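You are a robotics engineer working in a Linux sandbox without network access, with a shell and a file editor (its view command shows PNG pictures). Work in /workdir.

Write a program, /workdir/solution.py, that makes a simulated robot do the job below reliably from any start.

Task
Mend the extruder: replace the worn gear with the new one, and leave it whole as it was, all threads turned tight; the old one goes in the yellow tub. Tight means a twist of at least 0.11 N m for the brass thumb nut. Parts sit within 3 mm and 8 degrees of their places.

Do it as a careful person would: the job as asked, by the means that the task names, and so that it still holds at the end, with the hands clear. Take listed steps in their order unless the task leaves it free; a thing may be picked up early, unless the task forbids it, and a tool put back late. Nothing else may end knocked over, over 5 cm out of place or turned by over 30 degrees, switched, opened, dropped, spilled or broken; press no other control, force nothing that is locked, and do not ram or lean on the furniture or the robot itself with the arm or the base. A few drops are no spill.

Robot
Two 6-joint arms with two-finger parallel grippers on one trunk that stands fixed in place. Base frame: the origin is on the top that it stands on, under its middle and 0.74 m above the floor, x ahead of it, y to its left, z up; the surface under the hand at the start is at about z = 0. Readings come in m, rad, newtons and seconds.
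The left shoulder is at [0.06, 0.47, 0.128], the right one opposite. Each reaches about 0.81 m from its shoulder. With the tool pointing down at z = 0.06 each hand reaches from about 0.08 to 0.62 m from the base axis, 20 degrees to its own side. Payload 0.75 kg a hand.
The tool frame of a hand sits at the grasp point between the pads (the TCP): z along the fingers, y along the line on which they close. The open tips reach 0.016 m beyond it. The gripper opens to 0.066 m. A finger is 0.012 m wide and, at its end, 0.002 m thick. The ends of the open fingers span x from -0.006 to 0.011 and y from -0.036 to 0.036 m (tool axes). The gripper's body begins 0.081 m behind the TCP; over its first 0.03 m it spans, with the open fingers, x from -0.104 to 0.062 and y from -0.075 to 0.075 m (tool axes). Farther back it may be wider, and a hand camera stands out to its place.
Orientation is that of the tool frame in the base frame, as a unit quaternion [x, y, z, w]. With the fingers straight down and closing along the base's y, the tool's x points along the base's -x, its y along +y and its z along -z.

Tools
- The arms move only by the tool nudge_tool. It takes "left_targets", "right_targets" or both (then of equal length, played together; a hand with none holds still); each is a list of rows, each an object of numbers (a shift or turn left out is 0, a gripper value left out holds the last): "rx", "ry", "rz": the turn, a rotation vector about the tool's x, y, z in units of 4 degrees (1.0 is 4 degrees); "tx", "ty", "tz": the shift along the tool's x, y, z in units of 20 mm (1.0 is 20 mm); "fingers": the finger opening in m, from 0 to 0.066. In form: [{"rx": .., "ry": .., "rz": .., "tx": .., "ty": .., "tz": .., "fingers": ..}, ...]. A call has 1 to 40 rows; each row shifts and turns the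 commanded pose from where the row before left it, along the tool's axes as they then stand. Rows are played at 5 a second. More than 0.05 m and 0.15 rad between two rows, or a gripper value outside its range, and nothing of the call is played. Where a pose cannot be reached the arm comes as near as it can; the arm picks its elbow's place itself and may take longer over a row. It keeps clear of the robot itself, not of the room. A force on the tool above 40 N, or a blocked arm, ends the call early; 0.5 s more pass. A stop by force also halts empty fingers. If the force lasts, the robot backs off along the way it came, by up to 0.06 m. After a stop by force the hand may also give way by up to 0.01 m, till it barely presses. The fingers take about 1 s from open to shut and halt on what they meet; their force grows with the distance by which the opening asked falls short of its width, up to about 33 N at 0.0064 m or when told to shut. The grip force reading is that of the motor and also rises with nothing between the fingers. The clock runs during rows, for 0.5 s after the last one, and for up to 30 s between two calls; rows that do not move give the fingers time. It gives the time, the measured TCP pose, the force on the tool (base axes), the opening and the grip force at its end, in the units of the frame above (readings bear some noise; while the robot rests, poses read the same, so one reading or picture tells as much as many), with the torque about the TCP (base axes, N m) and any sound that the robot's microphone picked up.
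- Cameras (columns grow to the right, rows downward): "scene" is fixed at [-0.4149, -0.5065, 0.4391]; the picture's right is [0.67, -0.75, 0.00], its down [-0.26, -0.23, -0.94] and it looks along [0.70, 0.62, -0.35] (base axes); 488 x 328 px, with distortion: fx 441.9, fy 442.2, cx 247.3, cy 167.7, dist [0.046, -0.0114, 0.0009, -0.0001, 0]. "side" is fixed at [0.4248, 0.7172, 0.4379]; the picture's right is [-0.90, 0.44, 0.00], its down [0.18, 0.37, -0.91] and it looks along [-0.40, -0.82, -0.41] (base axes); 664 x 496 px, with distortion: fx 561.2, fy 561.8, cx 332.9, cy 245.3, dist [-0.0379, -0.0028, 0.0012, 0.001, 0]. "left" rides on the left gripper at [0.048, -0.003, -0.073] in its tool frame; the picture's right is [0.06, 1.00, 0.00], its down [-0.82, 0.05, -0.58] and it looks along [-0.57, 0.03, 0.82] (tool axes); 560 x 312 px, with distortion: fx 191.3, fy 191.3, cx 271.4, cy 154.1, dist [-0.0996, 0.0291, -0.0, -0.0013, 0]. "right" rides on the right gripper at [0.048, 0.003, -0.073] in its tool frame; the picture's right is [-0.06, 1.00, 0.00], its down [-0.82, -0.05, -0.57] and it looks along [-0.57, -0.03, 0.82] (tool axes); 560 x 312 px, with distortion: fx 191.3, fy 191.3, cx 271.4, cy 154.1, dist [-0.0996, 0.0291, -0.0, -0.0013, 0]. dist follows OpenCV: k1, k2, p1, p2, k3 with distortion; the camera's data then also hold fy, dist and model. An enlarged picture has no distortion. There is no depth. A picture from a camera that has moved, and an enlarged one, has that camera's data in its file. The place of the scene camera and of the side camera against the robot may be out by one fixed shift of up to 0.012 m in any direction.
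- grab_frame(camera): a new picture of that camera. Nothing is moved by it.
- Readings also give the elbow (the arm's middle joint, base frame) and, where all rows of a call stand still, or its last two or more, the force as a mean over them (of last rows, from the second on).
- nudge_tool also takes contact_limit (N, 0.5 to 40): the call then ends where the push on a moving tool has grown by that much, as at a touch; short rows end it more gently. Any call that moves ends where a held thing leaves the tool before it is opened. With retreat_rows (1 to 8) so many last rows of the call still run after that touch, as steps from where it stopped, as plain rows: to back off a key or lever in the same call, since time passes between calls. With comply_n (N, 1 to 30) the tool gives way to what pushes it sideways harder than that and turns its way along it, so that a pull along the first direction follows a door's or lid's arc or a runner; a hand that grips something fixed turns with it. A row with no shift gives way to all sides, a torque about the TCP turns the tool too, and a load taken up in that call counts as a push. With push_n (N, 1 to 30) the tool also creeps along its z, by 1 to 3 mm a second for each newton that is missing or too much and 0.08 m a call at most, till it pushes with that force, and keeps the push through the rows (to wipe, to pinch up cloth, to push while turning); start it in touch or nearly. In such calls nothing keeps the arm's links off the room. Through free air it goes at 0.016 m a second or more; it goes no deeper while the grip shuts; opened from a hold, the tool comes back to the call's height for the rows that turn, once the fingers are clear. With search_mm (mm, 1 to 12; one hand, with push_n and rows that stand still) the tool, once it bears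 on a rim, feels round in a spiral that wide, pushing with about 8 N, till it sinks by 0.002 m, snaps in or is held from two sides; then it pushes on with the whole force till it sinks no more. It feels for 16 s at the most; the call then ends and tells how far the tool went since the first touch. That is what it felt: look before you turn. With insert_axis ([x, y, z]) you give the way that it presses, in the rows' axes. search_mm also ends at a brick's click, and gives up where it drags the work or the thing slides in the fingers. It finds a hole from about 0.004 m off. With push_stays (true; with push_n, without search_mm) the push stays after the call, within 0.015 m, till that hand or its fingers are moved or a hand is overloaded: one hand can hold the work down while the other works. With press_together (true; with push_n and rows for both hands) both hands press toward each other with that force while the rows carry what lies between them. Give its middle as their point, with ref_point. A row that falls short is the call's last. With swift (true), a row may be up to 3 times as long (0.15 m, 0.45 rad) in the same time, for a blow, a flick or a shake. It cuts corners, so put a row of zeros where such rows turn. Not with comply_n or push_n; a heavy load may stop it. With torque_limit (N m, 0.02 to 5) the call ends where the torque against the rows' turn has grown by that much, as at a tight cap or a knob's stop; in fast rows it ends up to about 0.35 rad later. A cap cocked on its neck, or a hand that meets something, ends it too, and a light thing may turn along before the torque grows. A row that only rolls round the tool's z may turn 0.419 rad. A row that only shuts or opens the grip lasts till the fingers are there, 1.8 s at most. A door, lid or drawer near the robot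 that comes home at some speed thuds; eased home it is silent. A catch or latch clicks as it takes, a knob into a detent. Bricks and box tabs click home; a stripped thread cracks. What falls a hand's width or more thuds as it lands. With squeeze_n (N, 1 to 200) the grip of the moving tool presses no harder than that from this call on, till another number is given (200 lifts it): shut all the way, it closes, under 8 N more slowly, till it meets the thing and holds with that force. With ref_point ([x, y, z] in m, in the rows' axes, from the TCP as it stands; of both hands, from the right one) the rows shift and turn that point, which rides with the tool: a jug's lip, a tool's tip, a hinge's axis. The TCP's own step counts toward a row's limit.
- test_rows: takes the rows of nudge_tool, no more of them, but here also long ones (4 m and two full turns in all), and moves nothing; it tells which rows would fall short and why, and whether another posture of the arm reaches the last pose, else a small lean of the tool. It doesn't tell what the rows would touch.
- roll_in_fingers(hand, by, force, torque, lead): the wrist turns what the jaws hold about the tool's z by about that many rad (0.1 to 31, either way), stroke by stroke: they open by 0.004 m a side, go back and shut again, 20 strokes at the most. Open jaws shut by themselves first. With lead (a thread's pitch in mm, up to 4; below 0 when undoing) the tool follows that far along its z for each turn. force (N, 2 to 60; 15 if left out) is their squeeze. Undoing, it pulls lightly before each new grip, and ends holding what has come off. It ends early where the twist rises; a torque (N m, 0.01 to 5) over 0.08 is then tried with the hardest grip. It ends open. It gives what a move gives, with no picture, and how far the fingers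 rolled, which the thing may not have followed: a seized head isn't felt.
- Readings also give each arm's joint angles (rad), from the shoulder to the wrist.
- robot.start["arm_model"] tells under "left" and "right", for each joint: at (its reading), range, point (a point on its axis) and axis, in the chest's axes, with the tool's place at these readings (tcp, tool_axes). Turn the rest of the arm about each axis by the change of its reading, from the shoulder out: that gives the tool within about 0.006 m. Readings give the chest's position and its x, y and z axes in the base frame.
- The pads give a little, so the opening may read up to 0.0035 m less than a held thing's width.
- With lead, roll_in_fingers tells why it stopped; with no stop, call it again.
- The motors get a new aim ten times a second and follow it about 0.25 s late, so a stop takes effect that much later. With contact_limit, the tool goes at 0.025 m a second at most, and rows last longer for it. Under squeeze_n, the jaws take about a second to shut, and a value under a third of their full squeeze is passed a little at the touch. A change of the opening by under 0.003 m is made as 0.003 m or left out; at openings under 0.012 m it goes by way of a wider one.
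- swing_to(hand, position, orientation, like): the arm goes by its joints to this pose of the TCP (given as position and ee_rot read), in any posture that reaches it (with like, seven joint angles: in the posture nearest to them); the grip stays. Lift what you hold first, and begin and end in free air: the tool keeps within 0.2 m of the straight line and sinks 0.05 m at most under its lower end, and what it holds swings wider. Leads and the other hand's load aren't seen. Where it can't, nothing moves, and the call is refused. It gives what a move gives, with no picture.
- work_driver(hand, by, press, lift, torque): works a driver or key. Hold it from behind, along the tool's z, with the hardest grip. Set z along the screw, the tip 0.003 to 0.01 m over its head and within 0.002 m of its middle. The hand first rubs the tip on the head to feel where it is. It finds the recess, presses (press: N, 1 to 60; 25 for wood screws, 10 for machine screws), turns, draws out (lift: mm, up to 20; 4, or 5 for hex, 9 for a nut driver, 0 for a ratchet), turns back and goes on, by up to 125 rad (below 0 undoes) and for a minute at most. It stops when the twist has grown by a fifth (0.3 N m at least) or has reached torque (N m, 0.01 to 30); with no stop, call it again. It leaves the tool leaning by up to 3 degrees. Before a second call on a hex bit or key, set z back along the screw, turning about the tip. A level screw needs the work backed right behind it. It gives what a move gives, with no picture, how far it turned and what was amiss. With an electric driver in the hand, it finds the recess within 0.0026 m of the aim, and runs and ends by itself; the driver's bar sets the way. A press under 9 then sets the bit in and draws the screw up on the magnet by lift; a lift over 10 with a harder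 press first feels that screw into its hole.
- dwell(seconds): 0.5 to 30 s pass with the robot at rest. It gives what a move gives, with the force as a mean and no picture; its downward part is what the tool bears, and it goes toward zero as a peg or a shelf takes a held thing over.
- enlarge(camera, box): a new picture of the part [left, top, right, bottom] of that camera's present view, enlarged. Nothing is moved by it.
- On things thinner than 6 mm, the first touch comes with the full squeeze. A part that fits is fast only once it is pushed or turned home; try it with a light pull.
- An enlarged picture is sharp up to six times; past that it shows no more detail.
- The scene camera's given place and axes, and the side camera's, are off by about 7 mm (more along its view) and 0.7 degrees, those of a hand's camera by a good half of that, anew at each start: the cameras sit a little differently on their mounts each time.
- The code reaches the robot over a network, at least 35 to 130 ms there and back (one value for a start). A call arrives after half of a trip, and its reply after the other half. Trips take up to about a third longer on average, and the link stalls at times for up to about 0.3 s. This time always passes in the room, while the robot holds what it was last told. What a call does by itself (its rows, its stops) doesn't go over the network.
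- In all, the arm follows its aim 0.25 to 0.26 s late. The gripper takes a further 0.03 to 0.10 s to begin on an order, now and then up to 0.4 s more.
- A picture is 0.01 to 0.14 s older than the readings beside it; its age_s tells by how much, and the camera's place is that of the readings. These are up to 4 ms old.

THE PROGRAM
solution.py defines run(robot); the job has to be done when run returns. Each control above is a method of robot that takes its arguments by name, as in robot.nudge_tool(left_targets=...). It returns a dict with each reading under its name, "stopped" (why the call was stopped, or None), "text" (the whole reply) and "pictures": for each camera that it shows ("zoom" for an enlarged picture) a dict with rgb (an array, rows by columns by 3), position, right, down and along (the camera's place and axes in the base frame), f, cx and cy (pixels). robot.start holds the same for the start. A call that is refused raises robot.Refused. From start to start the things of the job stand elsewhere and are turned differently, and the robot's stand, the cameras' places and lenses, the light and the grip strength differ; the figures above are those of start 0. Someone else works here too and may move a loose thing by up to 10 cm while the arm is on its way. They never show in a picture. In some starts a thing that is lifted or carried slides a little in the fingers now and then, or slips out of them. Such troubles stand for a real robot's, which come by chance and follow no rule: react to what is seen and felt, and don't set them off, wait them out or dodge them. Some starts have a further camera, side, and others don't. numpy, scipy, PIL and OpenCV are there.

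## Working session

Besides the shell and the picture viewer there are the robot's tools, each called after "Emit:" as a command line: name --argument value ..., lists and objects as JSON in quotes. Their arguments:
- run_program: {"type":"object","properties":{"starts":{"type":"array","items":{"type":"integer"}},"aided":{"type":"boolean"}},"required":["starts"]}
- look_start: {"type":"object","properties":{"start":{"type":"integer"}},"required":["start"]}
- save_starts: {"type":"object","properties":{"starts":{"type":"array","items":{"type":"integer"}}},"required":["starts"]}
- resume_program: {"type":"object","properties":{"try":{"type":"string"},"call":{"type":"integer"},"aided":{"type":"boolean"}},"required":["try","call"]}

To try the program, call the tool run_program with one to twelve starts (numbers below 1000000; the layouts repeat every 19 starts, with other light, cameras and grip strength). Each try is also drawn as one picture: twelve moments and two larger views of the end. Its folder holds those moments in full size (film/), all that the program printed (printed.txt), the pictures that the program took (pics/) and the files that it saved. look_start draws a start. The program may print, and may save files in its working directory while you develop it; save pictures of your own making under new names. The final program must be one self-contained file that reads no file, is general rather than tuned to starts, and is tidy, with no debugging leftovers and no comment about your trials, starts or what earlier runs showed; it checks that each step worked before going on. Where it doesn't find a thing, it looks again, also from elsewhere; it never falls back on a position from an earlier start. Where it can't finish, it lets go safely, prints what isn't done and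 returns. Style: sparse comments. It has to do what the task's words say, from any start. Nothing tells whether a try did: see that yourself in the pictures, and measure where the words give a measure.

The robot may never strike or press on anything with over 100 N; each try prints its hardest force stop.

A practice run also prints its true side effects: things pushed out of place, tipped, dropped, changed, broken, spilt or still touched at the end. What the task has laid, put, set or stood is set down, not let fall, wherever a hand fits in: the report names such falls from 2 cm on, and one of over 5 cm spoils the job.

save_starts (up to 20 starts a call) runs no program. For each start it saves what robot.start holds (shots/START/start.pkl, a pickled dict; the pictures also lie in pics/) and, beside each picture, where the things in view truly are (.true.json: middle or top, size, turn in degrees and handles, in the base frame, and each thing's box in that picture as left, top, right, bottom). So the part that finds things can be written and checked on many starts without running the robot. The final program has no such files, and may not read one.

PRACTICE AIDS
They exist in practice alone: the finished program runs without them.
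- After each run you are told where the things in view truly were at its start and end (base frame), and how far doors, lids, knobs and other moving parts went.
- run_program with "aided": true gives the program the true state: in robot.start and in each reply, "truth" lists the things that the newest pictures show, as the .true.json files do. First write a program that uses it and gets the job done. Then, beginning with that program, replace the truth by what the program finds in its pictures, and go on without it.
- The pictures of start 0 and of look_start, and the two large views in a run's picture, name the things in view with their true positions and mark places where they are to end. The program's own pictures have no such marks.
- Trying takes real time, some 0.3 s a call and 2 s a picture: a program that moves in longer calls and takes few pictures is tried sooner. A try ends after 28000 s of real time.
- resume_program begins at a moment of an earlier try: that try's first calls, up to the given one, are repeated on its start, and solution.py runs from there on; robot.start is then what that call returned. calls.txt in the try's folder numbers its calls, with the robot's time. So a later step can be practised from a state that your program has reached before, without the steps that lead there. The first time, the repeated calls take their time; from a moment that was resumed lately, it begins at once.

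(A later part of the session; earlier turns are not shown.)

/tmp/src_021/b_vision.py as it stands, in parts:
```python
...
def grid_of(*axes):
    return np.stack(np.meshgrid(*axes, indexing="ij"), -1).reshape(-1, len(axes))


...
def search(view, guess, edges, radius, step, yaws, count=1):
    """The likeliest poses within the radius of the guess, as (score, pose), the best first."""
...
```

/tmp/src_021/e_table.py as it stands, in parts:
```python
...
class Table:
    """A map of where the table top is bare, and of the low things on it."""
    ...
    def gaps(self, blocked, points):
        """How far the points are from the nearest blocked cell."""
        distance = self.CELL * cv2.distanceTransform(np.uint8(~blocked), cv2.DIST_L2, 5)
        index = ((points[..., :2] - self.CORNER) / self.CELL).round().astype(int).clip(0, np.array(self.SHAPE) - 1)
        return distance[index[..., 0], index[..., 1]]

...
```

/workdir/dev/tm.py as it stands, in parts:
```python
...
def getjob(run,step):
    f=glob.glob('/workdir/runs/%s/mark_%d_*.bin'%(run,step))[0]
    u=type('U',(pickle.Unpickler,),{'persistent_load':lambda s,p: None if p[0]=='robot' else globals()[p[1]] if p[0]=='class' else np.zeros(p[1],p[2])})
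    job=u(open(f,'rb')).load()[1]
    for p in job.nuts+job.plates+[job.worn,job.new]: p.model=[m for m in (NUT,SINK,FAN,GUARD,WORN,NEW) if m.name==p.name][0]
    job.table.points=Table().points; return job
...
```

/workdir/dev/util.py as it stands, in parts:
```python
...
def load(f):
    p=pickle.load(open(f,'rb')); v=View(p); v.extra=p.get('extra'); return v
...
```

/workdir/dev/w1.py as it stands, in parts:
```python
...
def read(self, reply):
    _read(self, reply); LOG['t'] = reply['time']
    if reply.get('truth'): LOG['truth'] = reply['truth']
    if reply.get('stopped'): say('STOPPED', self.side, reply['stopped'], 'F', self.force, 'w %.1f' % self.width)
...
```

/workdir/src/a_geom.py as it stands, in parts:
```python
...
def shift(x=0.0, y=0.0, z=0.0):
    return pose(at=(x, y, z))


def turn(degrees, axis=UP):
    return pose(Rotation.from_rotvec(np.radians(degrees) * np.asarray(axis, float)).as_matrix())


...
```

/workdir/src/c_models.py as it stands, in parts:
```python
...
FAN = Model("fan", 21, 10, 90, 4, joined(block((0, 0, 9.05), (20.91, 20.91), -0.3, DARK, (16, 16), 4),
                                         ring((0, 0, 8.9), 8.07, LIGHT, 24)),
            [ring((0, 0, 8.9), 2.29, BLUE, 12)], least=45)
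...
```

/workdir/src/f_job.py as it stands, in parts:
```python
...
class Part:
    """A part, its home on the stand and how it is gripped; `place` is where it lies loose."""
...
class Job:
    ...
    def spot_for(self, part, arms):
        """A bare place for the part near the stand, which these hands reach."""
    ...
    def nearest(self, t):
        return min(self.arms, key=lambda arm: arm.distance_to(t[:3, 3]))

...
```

View /workdir/pics/m.png

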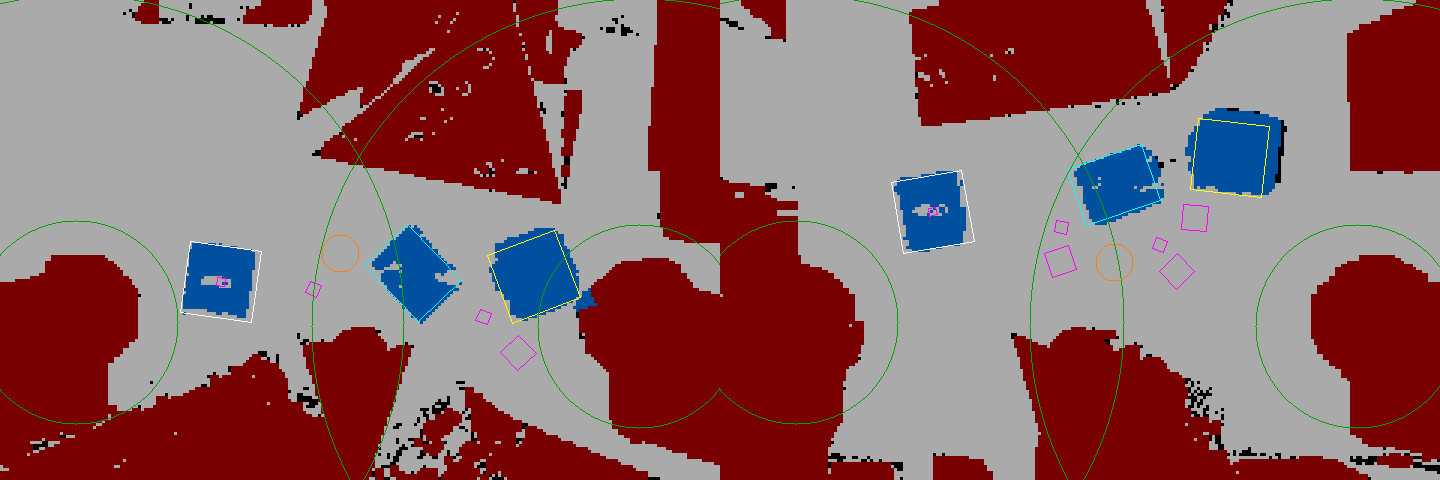

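View /workdir/runs/023_start65/film.png

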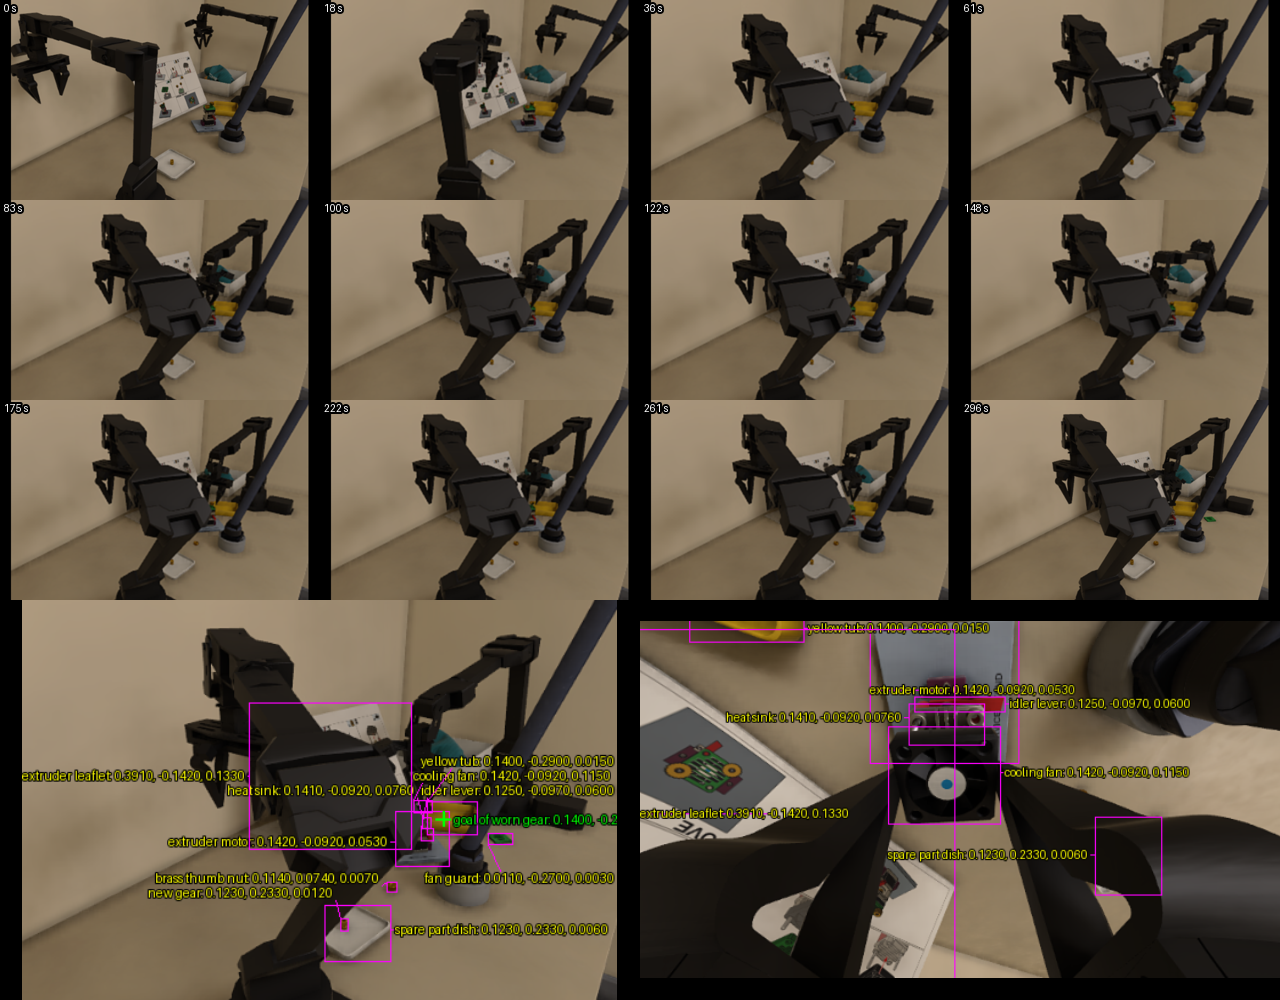

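```bash
cd /workdir && cat > dev/cap.py <<'E'
__name__='cap'
exec(open('/workdir/dev/tm.py').read().split("if __name__")[0])
import re
from multiprocessing import Pool
def spots(self, blocked, tall, span, heading_at, asides, stride):
    at = self.points[::stride, ::stride].reshape(-1, 3)
    at = at[self.gaps(blocked, at) > min(span)]
    at = at[(np.abs(at[:,1])<450)&(at[:,0]<450)]
    places = np.array([shift(*p) @ turn(heading_at(p)) for p in at])
    places = np.concatenate([places@turn(a) for a in asides])
    fingers = grid_of(np.linspace(-span[0], span[0], 5), np.linspace(-span[1], span[1], 7), [0],[1])
    body = grid_of(np.linspace(-62, 104, 10), np.linspace(-75, 75, 9), [0],[1])
    room = np.minimum(self.gaps(blocked, fingers@places.transpose(0,2,1)).min(1), self.gaps(tall, body@places.transpose(0,2,1)).min(1))
    return [(t, spare) for t, spare in zip(places, room) if spare > 0]
for run in sorted(glob.glob('/workdir/runs/02[13]_*')):
    run=os.path.basename(run); out=[]
    for asides,stride in (((0,30,-30,60,-60),3),((0,30,-30,60,-60,90,-90),3),(range(-120,121,30),3),(range(-120,121,20),2)):
        job=getjob(run,1); arm=job.nearest(job.stand)
        Table.spots=lambda s,b,t,sp,h: spots(s,b,t,sp,h,asides,stride)
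        n=0; extra=[Part(FAN,np.eye(4),18,41,58) for i in range(4)]; job.plates+=extra
        try:
            for p in job.nuts+job.plates:
                p.place=job.spot_for(p,[arm]); n+=1
        except Trouble: pass
        out.append(n)
    print(run,int(run[9:])%19,out,flush=True)
E
time python3 dev/cap.py; python3 -c "
import pickle
s=pickle.load(open('/workdir/shots/0/start.pkl','rb')); print(s['arm_model']['left']['range'])"
```

```text
021_start41 3 [9, 9, 9, 9]
021_start44 6 [9, 9, 9, 9]
021_start45 7 [9, 9, 9, 9]
021_start46 8 [4, 6, 6, 7]
021_start47 9 [9, 9, 9, 9]
021_start48 10 [9, 9, 9, 9]
021_start49 11 [9, 9, 9, 9]
021_start50 12 [9, 9, 9, 9]
021_start51 13 [9, 9, 9, 9]
021_start52 14 [9, 9, 9, 9]
021_start53 15 [9, 9, 9, 9]
021_start54 16 [9, 9, 9, 9]
023_start55 17 [9, 9, 9, 9]
023_start56 18 [9, 9, 9, 9]
023_start57 0 [7, 8, 9, 9]
023_start58 1 [9, 9, 9, 9]
023_start59 2 [9, 9, 9, 9]
023_start60 3 [9, 9, 9, 9]
023_start61 4 [9, 9, 9, 9]
023_start62 5 [9, 9, 9, 9]
023_start63 6 [9, 9, 9, 9]
023_start64 7 [9, 9, 9, 9]
023_start65 8 [3, 5, 5, 5]
023_start66 9 [9, 9, 9, 9]
[[-3.05433, 3.05433], [-1.81514, 1.22173], [0.0, 0.0], [0.03491, 3.10669], [-3.05433, 3.05433], [-1.8326, 2.19911], [-3.05433, 3.05433]]
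real	1m16.413s
user	1m10.711s
sys	0m5.559s
```

```bash
cd /workdir && for d in runs/01[789]_* runs/02[0-3]_*; do awk -v d=$(basename $d) '/ survey/{s=1} /unscrew/{s=0} (s==0 && /^ *[0-9]+ c[0-9]+ +(find|DROP|STOPPED)/){print d, substr($0,1,150)}' $d/printed.txt | awk '!seen[$0]++' | head -5; done
```

```text
018_start38  510 c304  STOPPED right stopped in row 1 (right hand): the held thing left the tool; the commanded pose is now the measured one F [ 0.3  2.5 -0.6] w 
018_start38  556 c336  find R extruder (196.1 -1.4 1.8 y135.7 t0.8) 130 (18, 4, 1, 90)
018_start42  543 c350  find R thumb nut (130.8 -149.3 -0.2 y-48.9 t0.0) 120
018_start42  553 c358  find R thumb nut (198.9 -197.2 0.8 y-48.9 t0.0) 120
018_start42  563 c369  STOPPED right stopped in row 7 (right hand): the held thing left the tool; the commanded pose is now the measured one F [ 0.3 -0.1  2.4] w 
018_start42  607 c408  find R extruder (205.0 -42.7 1.7 y78.0 t0.7) 130 (18, 4, 1, 90)
018_start43  542 c351  find R thumb nut (143.6 -149.8 0.7 y-46.1 t0.0) 120
018_start43  552 c358  find R thumb nut (143.3 -148.5 0.4 y-46.1 t0.0) 120
018_start43  562 c365  find R thumb nut (143.2 -149.0 0.7 y-46.1 t0.0) 120
018_start43  572 c372  find R thumb nut (143.4 -148.3 0.7 y-46.1 t0.0) 120
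018_start43  582 c379  find R thumb nut (143.4 -147.8 0.2 y-46.1 t0.0) 120
019_start38  315 c180  STOPPED right stopped in row 5 (right hand): the held thing left the tool; the commanded pose is now the measured one F [-1.  -2.2 -0.7] w 
019_start38  316 c181 DROP guard from (70.6 -211.6 85.1 y59.4 t0.0) stand (194.3 -1.9 0.1 y136.6 t0.1)
019_start38  319 c183  find R guard (70.6 -211.6 0.0 y59.4 t0.0) 120
019_start40  404 c258  find L new gear (240.8 188.7 7.9 y51.5 t0.0) 120
019_start45  662 c426  find L extruder (223.6 15.4 2.6 y102.8 t1.0) 130 (18, 4, 1, 90)
019_start45  692 c450  find L extruder (218.4 2.9 3.8 y96.2 t1.4) 130 (18, 4, 1, 90)
021_start45  476 c295  STOPPED left stopped in row 8 (left hand): the held thing left the tool; the commanded pose is now the measured one F [-0.2 -1.9  2.5] w 0.
021_start45  476 c296 DROP heat sink from (86.0 180.6 104.7 y124.9 t0.0) stand (221.8 13.7 1.5 y100.8 t0.3)
021_start45  479 c298  find L heat sink (86.0 180.6 0.0 y124.9 t0.0) 120
021_start51  696 c465  find L thumb nut (235.4 135.0 -0.2 y-25.4 t0.0) 120
021_start54  276 c168  STOPPED left stopped in row 17 (left hand): the held thing left the tool; the commanded pose is now the measured one F [ 1.7 -2.8  0.6] w 0
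021_start54  277 c169 DROP guard from (236.4 112.7 134.6 y170.9 t0.0) stand (253.9 0.5 0.3 y83.2 t0.3)
021_start54  279 c171  find L guard (236.4 112.7 0.0 y170.9 t0.0) 120
021_start54  491 c335  find L heat sink (251.3 179.0 0.7 y93.0 t0.0) 120
021_start54  601 c404  STOPPED left stopped in row 11 (left hand): the held thing left the tool; the commanded pose is now the measured one F [ 0.8 -0.4  0.1] w 0
022_start41  422 c268  find R yellow tub (332.8 -252.9 -1.0 y83.8 t0.0) 120
022_start41  437 c281  find R yellow tub (338.6 -250.5 -1.6 y83.6 t0.0) 120
022_start52  411 c256  find R yellow tub (230.0 -254.2 3.6 y65.0 t0.0) 120
022_start52  426 c269  find R yellow tub (228.7 -255.9 4.9 y64.9 t0.0) 120
023_start55  646 c461 DROP thumb nut from (247.1 -57.6 105.7 y-125.5 t1.2) stand (236.2 -35.7 1.1 y69.4 t0.8)
023_start55  652 c472  find R thumb nut (247.1 -57.6 0.0 y-125.5 t1.2) 120
023_start55  826 c622  find R thumb nut (177.8 59.8 0.1 y-60.2 t0.0) 120
023_start55  848 c653  find R thumb nut (264.0 33.0 1.3 y-60.2 t0.0) 120
023_start55  859 c660  find R thumb nut (223.5 -50.8 -0.3 y-60.2 t0.0) 120
023_start56  556 c372  find L thumb nut (144.0 164.4 0.2 y43.1 t0.0) 120
023_start58  491 c302  find R heat sink (176.2 -223.4 1.4 y-173.7 t0.0) 120
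023_start60  544 c361  find R fan (162.2 30.4 -0.5 y-162.0 t0.0) 120
023_start63  475 c298  STOPPED left stopped in row 4 (left hand): the held thing left the tool; the commanded pose is now the measured one F [-1.   0.6 -0.4] w 0.
023_start63  476 c299  STOPPED left stopped (left hand): the held thing left the tool; the commanded pose is now the measured one F [-0.7 -0.8 -2. ] w 0.0
023_start63  476 c299 DROP heat sink from (109.8 279.9 36.0 y107.0 t0.0) stand (204.2 11.8 0.7 y77.9 t0.3)
023_start63  479 c301  find L heat sink (109.8 279.9 0.0 y107.0 t0.0) 120
```

```bash
cd /workdir && grep -n 'DROP' runs/023_start55/printed.txt | head -1; awk '$1>=615 && $1<=652' runs/023_start55/printed.txt | cut -c1-190 | head -50; echo; awk '$1>=595 && $1<=606' runs/021_start54/printed.txt | cut -c1-190 | head; awk '$1>=500 && $1<=512' runs/018_start38/printed.txt | cut -c1-190 | head;  awk '$1>=555 && $1<=566' runs/018_start42/printed.txt | cut -c1-190 | head -20
```

```text
293: 646 c461 DROP thumb nut from (247.1 -57.6 105.7 y-125.5 t1.2) stand (236.2 -35.7 1.1 y69.4 t0.8)
 615 c434   -> True w 18.4 F [-0.6  1.1  0.4] held (-1.6 0.0 21.0 y-165.5 t179.8)
 616 c436  p104 thumb nut ok sh 1.00 n 67 (161.4 -134.1 30.1 y-59.3 t0.1) d [-0.23  0.01 -0.04 -0.   -0.   -0.  ]
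 616 c436 put_on R thumb nut
 622 c439  p105 extruder ok sh 0.96 n 132 (236.6 -35.6 2.1 y69.3 t1.1) d [ 0.64 -0.21  1.66  0.26 -0.7  -0.26]
 623 c441  p106 thumb nut ok sh 1.00 n 67 (245.5 -57.3 112.5 y-125.2 t0.8) d [ 0.12  0.03  0.1  -0.   -0.   -0.  ]
 623 c442  p107 extruder ok sh 0.94 n 116 (236.4 -35.5 2.5 y69.3 t1.3) d [ 0.01  0.22  0.36 -0.02 -0.23 -0.  ]
 643 c456  settle 14 True [-0.37 -0.77 -0.4   0.03 -0.13 -0.13]
 644 c457    at (-14.7 -17.1 103.7 y165.2 t0.2) F [3.  5.6 8.3]
 644 c457  release R
 645 c458   -> (247.1 -57.6 105.7 y-125.5 t1.2) in stand (-14.7 -17.1 103.7 y165.2 t0.2) F [-2.2 -5.9 -2.8]
 646 c459  is_home R thumb nut
 646 c460   p108 extruder ok sh 0.86 n 197 (236.2 -35.5 1.2 y69.4 t0.8) d [-0.12  0.16 -1.31 -0.21  0.43  0.11]
 646 c461   p109 thumb nut FAIL sh 0.47 n 45 (241.1 -51.7 106.3 y69.4 t0.8) d [ 3.66  5.67  3.13  0.02  0.01 -0.  ]
 646 c461   -> False
 646 c461 DROP thumb nut from (247.1 -57.6 105.7 y-125.5 t1.2) stand (236.2 -35.7 1.1 y69.4 t0.8)
 646 c461 recover R thumb nut
 649 c464  is_home R thumb nut
 649 c465   p110 extruder ok sh 0.83 n 191 (236.4 -35.5 0.4 y69.3 t0.6) d [ 0.23 -0.1  -0.78  0.04  0.24 -0.16]
 649 c466   p111 thumb nut FAIL sh 0.39 n 37 (242.1 -50.5 105.4 y69.3 t0.6) d [ 4.45  5.35  2.92 -0.    0.01 -0.  ]
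 649 c466   -> False
 650 c467  is_home R thumb nut
 650 c468   p112 extruder ok sh 0.84 n 188 (236.0 -36.0 -0.1 y69.1 t1.0) d [-0.56  0.3  -0.43 -0.03 -0.49 -0.17]
 650 c469   p113 thumb nut FAIL sh 0.38 n 36 (241.3 -51.0 103.6 y69.1 t1.0) d [5.2  5.51 1.64 0.08 0.02 0.  ]
 650 c469   -> False
 652 c470  is_home R thumb nut
 652 c471   p114 extruder ok sh 0.84 n 251 (236.2 -35.6 1.6 y69.6 t0.5) d [ 0.46 -0.11  1.68 -0.03  0.54  0.51]
 652 c472   p115 thumb nut FAIL sh 0.45 n 43 (253.3 -49.2 103.0 y69.6 t0.5) d [ 9.57 -4.93 -0.71  0.01 -0.01  0.  ]
 652 c472   -> False
 652 c472  find R thumb nut (247.1 -57.6 0.0 y-125.5 t1.2) 120
 646 c461 DROP thumb nut from (247.1 -57.6 105.7 y-125.5 t1.2) stand (236.2 -35.7 1.1 y69.4 t0.8)

 596 c401   -> True w 41.4 F [ 0.6 -1.4  1.3] held (2.4 0.0 17.1 y-179.9 t179.5)
 598 c403  p121 guard ok sh 1.00 n 143 (235.0 119.8 30.9 y176.5 t0.2) d [0.4  0.01 0.18 0.27 0.28 0.05]
 598 c403 put_on L guard
 601 c404  STOPPED left stopped in row 11 (left hand): the held thing left the tool; the commanded pose is now the measured one F [ 0.8 -0.4  0.1] w 0.0
 602 c405 DROP guard from (235.0 121.4 128.7 y176.7 t0.0) stand (254.1 0.3 1.0 y83.1 t0.8)
 602 c405 recover L guard
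 604 c407  find L guard (235.0 121.4 0.0 y176.7 t0.0) 120
 602 c405 DROP guard from (235.0 121.4 128.7 y176.7 t0.0) stand (254.1 0.3 1.0 y83.1 t0.8)
 500 c297  p069 heat sink ok sh 0.90 n 184 (41.6 -268.8 1.1 y68.2 t0.2) d [-0.26 -0.43 -0.21 -0.16 -0.11  0.15]
 504 c299  settle 2 [-0.39 -0.02 -0.41 -0.11 -0.26  0.15]
 505 c300  grip R heat sink (41.6 -268.8 1.1 y68.2 t0.0)
 507 c301   -> True w 41.4 F [-0.9 -4.1  1. ] held (3.1 0.0 18.6 y0.7 t179.8)
 508 c303  p070 heat sink FAIL sh 0.21 n 39 (38.9 -271.6 29.5 y69.1 t3.2) d [-3.71  2.89 -1.9   2.1  -2.29  0.86]
 508 c303 put_on R heat sink
 510 c304  STOPPED right stopped in row 1 (right hand): the held thing left the tool; the commanded pose is now the measured one F [ 0.3  2.5 -0.6] w 0.0
 558 c362   p092 thumb nut FAIL sh 0.50 n 48 (252.7 -264.2 0.7 y-48.9 t0.0) d [ 1.83  2.45 -0.16  0.03  0.01  0.  ]
 558 c363   p093 thumb nut FAIL sh 0.24 n 23 (223.4 -239.9 0.6 y-48.9 t0.1) d [ 3.24  2.33 -0.23  0.01 -0.06  0.  ]
 558 c364   p094 thumb nut FAIL sh 0.28 n 27 (181.6 -219.6 0.4 y-48.9 t0.1) d [-0.57 -0.72 -0.41  0.02 -0.12  0.  ]
 558 c365   p095 thumb nut FAIL sh 0.41 n 39 (234.1 -296.9 -0.5 y-48.9 t0.2) d [-9.84 -6.1  -1.34  0.12  0.11 -0.  ]
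 560 c368   p097 thumb nut ok sh 0.99 n 95 (129.3 -146.7 0.1 y-48.9 t0.0) d [ 0.15  1.79 -0.69  0.    0.04 -0.  ]
 563 c369  STOPPED right stopped in row 7 (right hand): the held thing left the tool; the commanded pose is now the measured one F [ 0.3 -0.1  2.4] w 35.6
```

```bash
cd /workdir && python3 - <<'E'
import re,glob
import numpy as np
R=[]
for f in sorted(glob.glob('runs/02[123]_*/printed.txt')):
    L=open(f).read().splitlines(); cur=None
    for i,l in enumerate(L):
        m=re.search(r'put_on . (.*)',l)
        if m: cur=m.group(1).strip()
        if 'screw_on' in l or 'pick_up' in l: cur=None
        m=re.search(r'extruder ok sh \S+ n \d+ \((\S+) (\S+) (\S+) y\S+ t(\S+)\)',l)
        if m: st=(float(m.group(3)),float(m.group(4)))
        m=re.search(r'  at \((\S+) (\S+) (\S+) .*F (.*)',l)
        if m and cur=='thumb nut':
            nxt=[re.search(r'thumb nut (ok|FAIL) sh (\S+) n \d+ \((\S+) (\S+) (\S+) .* d (.*)\]',x) for x in L[i:i+8]]; nxt=[x for x in nxt if x]
            print(f[5:16],'%5.1f %5.1f z %.1f stand z %.1f t %.1f abs %.1f'%(abs(float(m.group(1)))-15.5,abs(float(m.group(2)))-15.5,float(m.group(3)),*st,float(m.group(3))+st[0]),m.group(4), 'REL' if 'release' in L[i+1] else 'retry', nxt[0].group(1,5) if nxt else '')
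E
```

```text
021_start44  -0.2  -0.2 z 101.9 stand z 0.1 t 0.4 abs 102.0 [ 2.3 -7.5  9.4] REL ('ok', '102.3')
021_start44   0.3   0.6 z 102.4 stand z 0.2 t 0.3 abs 102.6 [1.3 3.  3.2] REL ('ok', '102.6')
021_start45   0.0   0.4 z 101.2 stand z 0.8 t 0.4 abs 102.0 [ 1.  -3.9  8.6] REL ('ok', '102.7')
021_start45  -0.9  -0.4 z 104.1 stand z 1.9 t 0.7 abs 106.0 [ 1.7 -4.1  3.3] REL ('ok', '103.5')
021_start46  -0.1  -0.6 z 101.6 stand z 0.6 t 0.5 abs 102.2 [-1.3  2.8  6.9] REL ('ok', '102.5')
021_start46  -0.2   0.7 z 101.9 stand z 0.2 t 0.4 abs 102.1 [0.9 1.9 8.2] REL ('ok', '102.7')
021_start47   1.3  -0.2 z 100.6 stand z 0.6 t 0.3 abs 101.2 [-0.8 -0.8  6.1] REL ('ok', '102.2')
021_start47  -1.0  -0.9 z 102.4 stand z 2.2 t 1.1 abs 104.6 [-0.2 -1.8  7.6] REL ('ok', '103.2')
021_start48  -0.1   0.2 z 101.4 stand z 0.3 t 0.1 abs 101.7 [ 2.3 -4.8  8.6] REL ('ok', '102.7')
021_start48  -0.2   0.1 z 101.0 stand z 1.1 t 0.6 abs 102.1 [ 1.1 -2.   7.2] REL ('ok', '102.9')
021_start49  -0.2  -0.3 z 100.9 stand z 1.1 t 0.4 abs 102.0 [0.3 6.8 9. ] REL ('ok', '102.6')
021_start49  -0.2   0.4 z 101.8 stand z -0.1 t 0.2 abs 101.7 [-2.9 -9.1  2.3] REL ('ok', '102.2')
021_start50  -0.3  -0.6 z 101.4 stand z 0.5 t 0.4 abs 101.9 [0.6 2.5 7. ] REL ('ok', '102.9')
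021_start50   0.0   1.0 z 101.6 stand z 0.3 t 0.1 abs 101.9 [0.7 0.4 6.3] REL ('ok', '102.8')
021_start51  -0.1   0.4 z 101.3 stand z 0.4 t 0.4 abs 101.7 [ 1.8 -1.2  7.2] REL ('ok', '102.2')
021_start51   0.0  -0.3 z 101.2 stand z 0.8 t 0.4 abs 102.0 [ 0.7 -2.4  8.2] REL ('ok', '102.6')
021_start52   0.9   0.2 z 100.4 stand z 0.7 t 0.5 abs 101.1 [ 0.8 -4.5  7.7] REL ('ok', '102.0')
021_start52  -1.1  -0.2 z 100.6 stand z 1.6 t 0.9 abs 102.2 [-0.4 -1.3  4.9] REL ('ok', '103.0')
021_start53  -0.1   0.3 z 103.2 stand z 0.6 t 0.4 abs 103.8 [ 1.  -2.7  2.7] REL ('ok', '102.4')
021_start53  -0.7  -0.8 z 101.3 stand z 1.2 t 0.8 abs 102.5 [ 0.6 -1.2  6.6] REL ('ok', '103.0')
021_start54   0.9  -0.7 z 104.6 stand z 0.1 t 0.4 abs 104.7 [  6.  -12.    8.1] REL ('ok', '102.3')
021_start54  -0.4   0.9 z 101.4 stand z 0.8 t 0.4 abs 102.2 [ 1.4 -4.7  8.9] REL ('ok', '102.8')
022_start41  -0.7  -0.9 z 101.8 stand z 0.5 t 0.6 abs 102.3 [1.6 2.8 7.5] REL ('ok', '102.1')
022_start41   0.4   0.8 z 102.5 stand z 0.5 t 0.1 abs 103.0 [-0.4  0.5  5.6] REL ('ok', '101.9')
022_start52   0.6   0.4 z 100.3 stand z 1.0 t 0.2 abs 101.3 [0.  0.  5.5] REL ('ok', '101.4')
022_start52  -1.1  -0.5 z 101.0 stand z 2.2 t 1.0 abs 103.2 [ 0.1 -1.6  3.5] REL ('ok', '102.1')
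023_start55  -0.8   1.6 z 103.7 stand z 2.5 t 1.3 abs 106.2 [3.  5.6 8.3] REL ('FAIL', '106.3')
023_start55  -1.3  -0.6 z 100.2 stand z 2.0 t 1.2 abs 102.2 [1.  3.7 2.4] REL ('ok', '102.4')
023_start56  -1.3  -0.8 z 101.0 stand z 1.7 t 0.9 abs 102.7 [ 2.7 -2.7  6.4] REL ('ok', '101.8')
023_start56   0.4   0.6 z 100.9 stand z 0.6 t 0.1 abs 101.5 [ 1.4 -1.8  7.2] REL ('ok', '101.3')
023_start57  -0.3   0.3 z 102.0 stand z 0.1 t 0.5 abs 102.1 [ 1.3  5.3 11.1] REL ('ok', '101.8')
023_start57  -0.2   0.4 z 101.0 stand z 0.8 t 0.4 abs 101.8 [-0.8 -2.7  4. ] REL ('ok', '101.7')
023_start58  -0.5   0.4 z 102.1 stand z -0.5 t 0.7 abs 101.6 [ 0.8  3.2 10.1] REL ('ok', '101.4')
023_start58  -0.2  -0.1 z 100.3 stand z 1.2 t 0.4 abs 101.5 [0.9 2.  7.1] REL ('ok', '101.6')
023_start59  -0.6  -0.2 z 102.6 stand z 1.5 t 0.5 abs 104.1 [2.  3.7 3.2] REL ('ok', '102.2')
023_start59  -0.3   0.1 z 101.5 stand z -0.1 t 0.1 abs 101.4 [ 3.2  5.8 10.5] REL ('ok', '101.5')
023_start61   0.4  -0.4 z 101.3 stand z 1.1 t 0.3 abs 102.4 [1.3 4.3 5.8] REL ('ok', '102.3')
023_start61  -0.1   0.3 z 101.5 stand z -0.0 t 0.2 abs 101.5 [1.6 3.6 7.1] REL ('ok', '102.0')
023_start62  -0.3  -0.2 z 101.3 stand z 0.6 t 0.0 abs 101.9 [2.1 3.7 8.9] REL ('ok', '101.6')
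023_start62   0.1  -0.1 z 103.8 stand z 1.0 t 0.3 abs 104.8 [2.9 7.4 9.3] REL ('ok', '101.7')
023_start64   0.0   0.1 z 101.5 stand z 0.7 t 0.2 abs 102.2 [ 1.1 -3.9  8. ] REL ('ok', '102.2')
023_start64  -0.4   0.5 z 102.3 stand z -0.1 t 0.5 abs 102.2 [-1.7  2.9  5.4] REL ('ok', '101.9')
023_start66   0.1   0.7 z 101.4 stand z 0.3 t 0.3 abs 101.7 [ 2.6 -6.7  8.7] REL ('ok', '101.6')
023_start66  -1.3  -1.0 z 101.2 stand z 1.1 t 0.7 abs 102.3 [ 0.1 -3.1  7.1] REL ('ok', '102.0')
```

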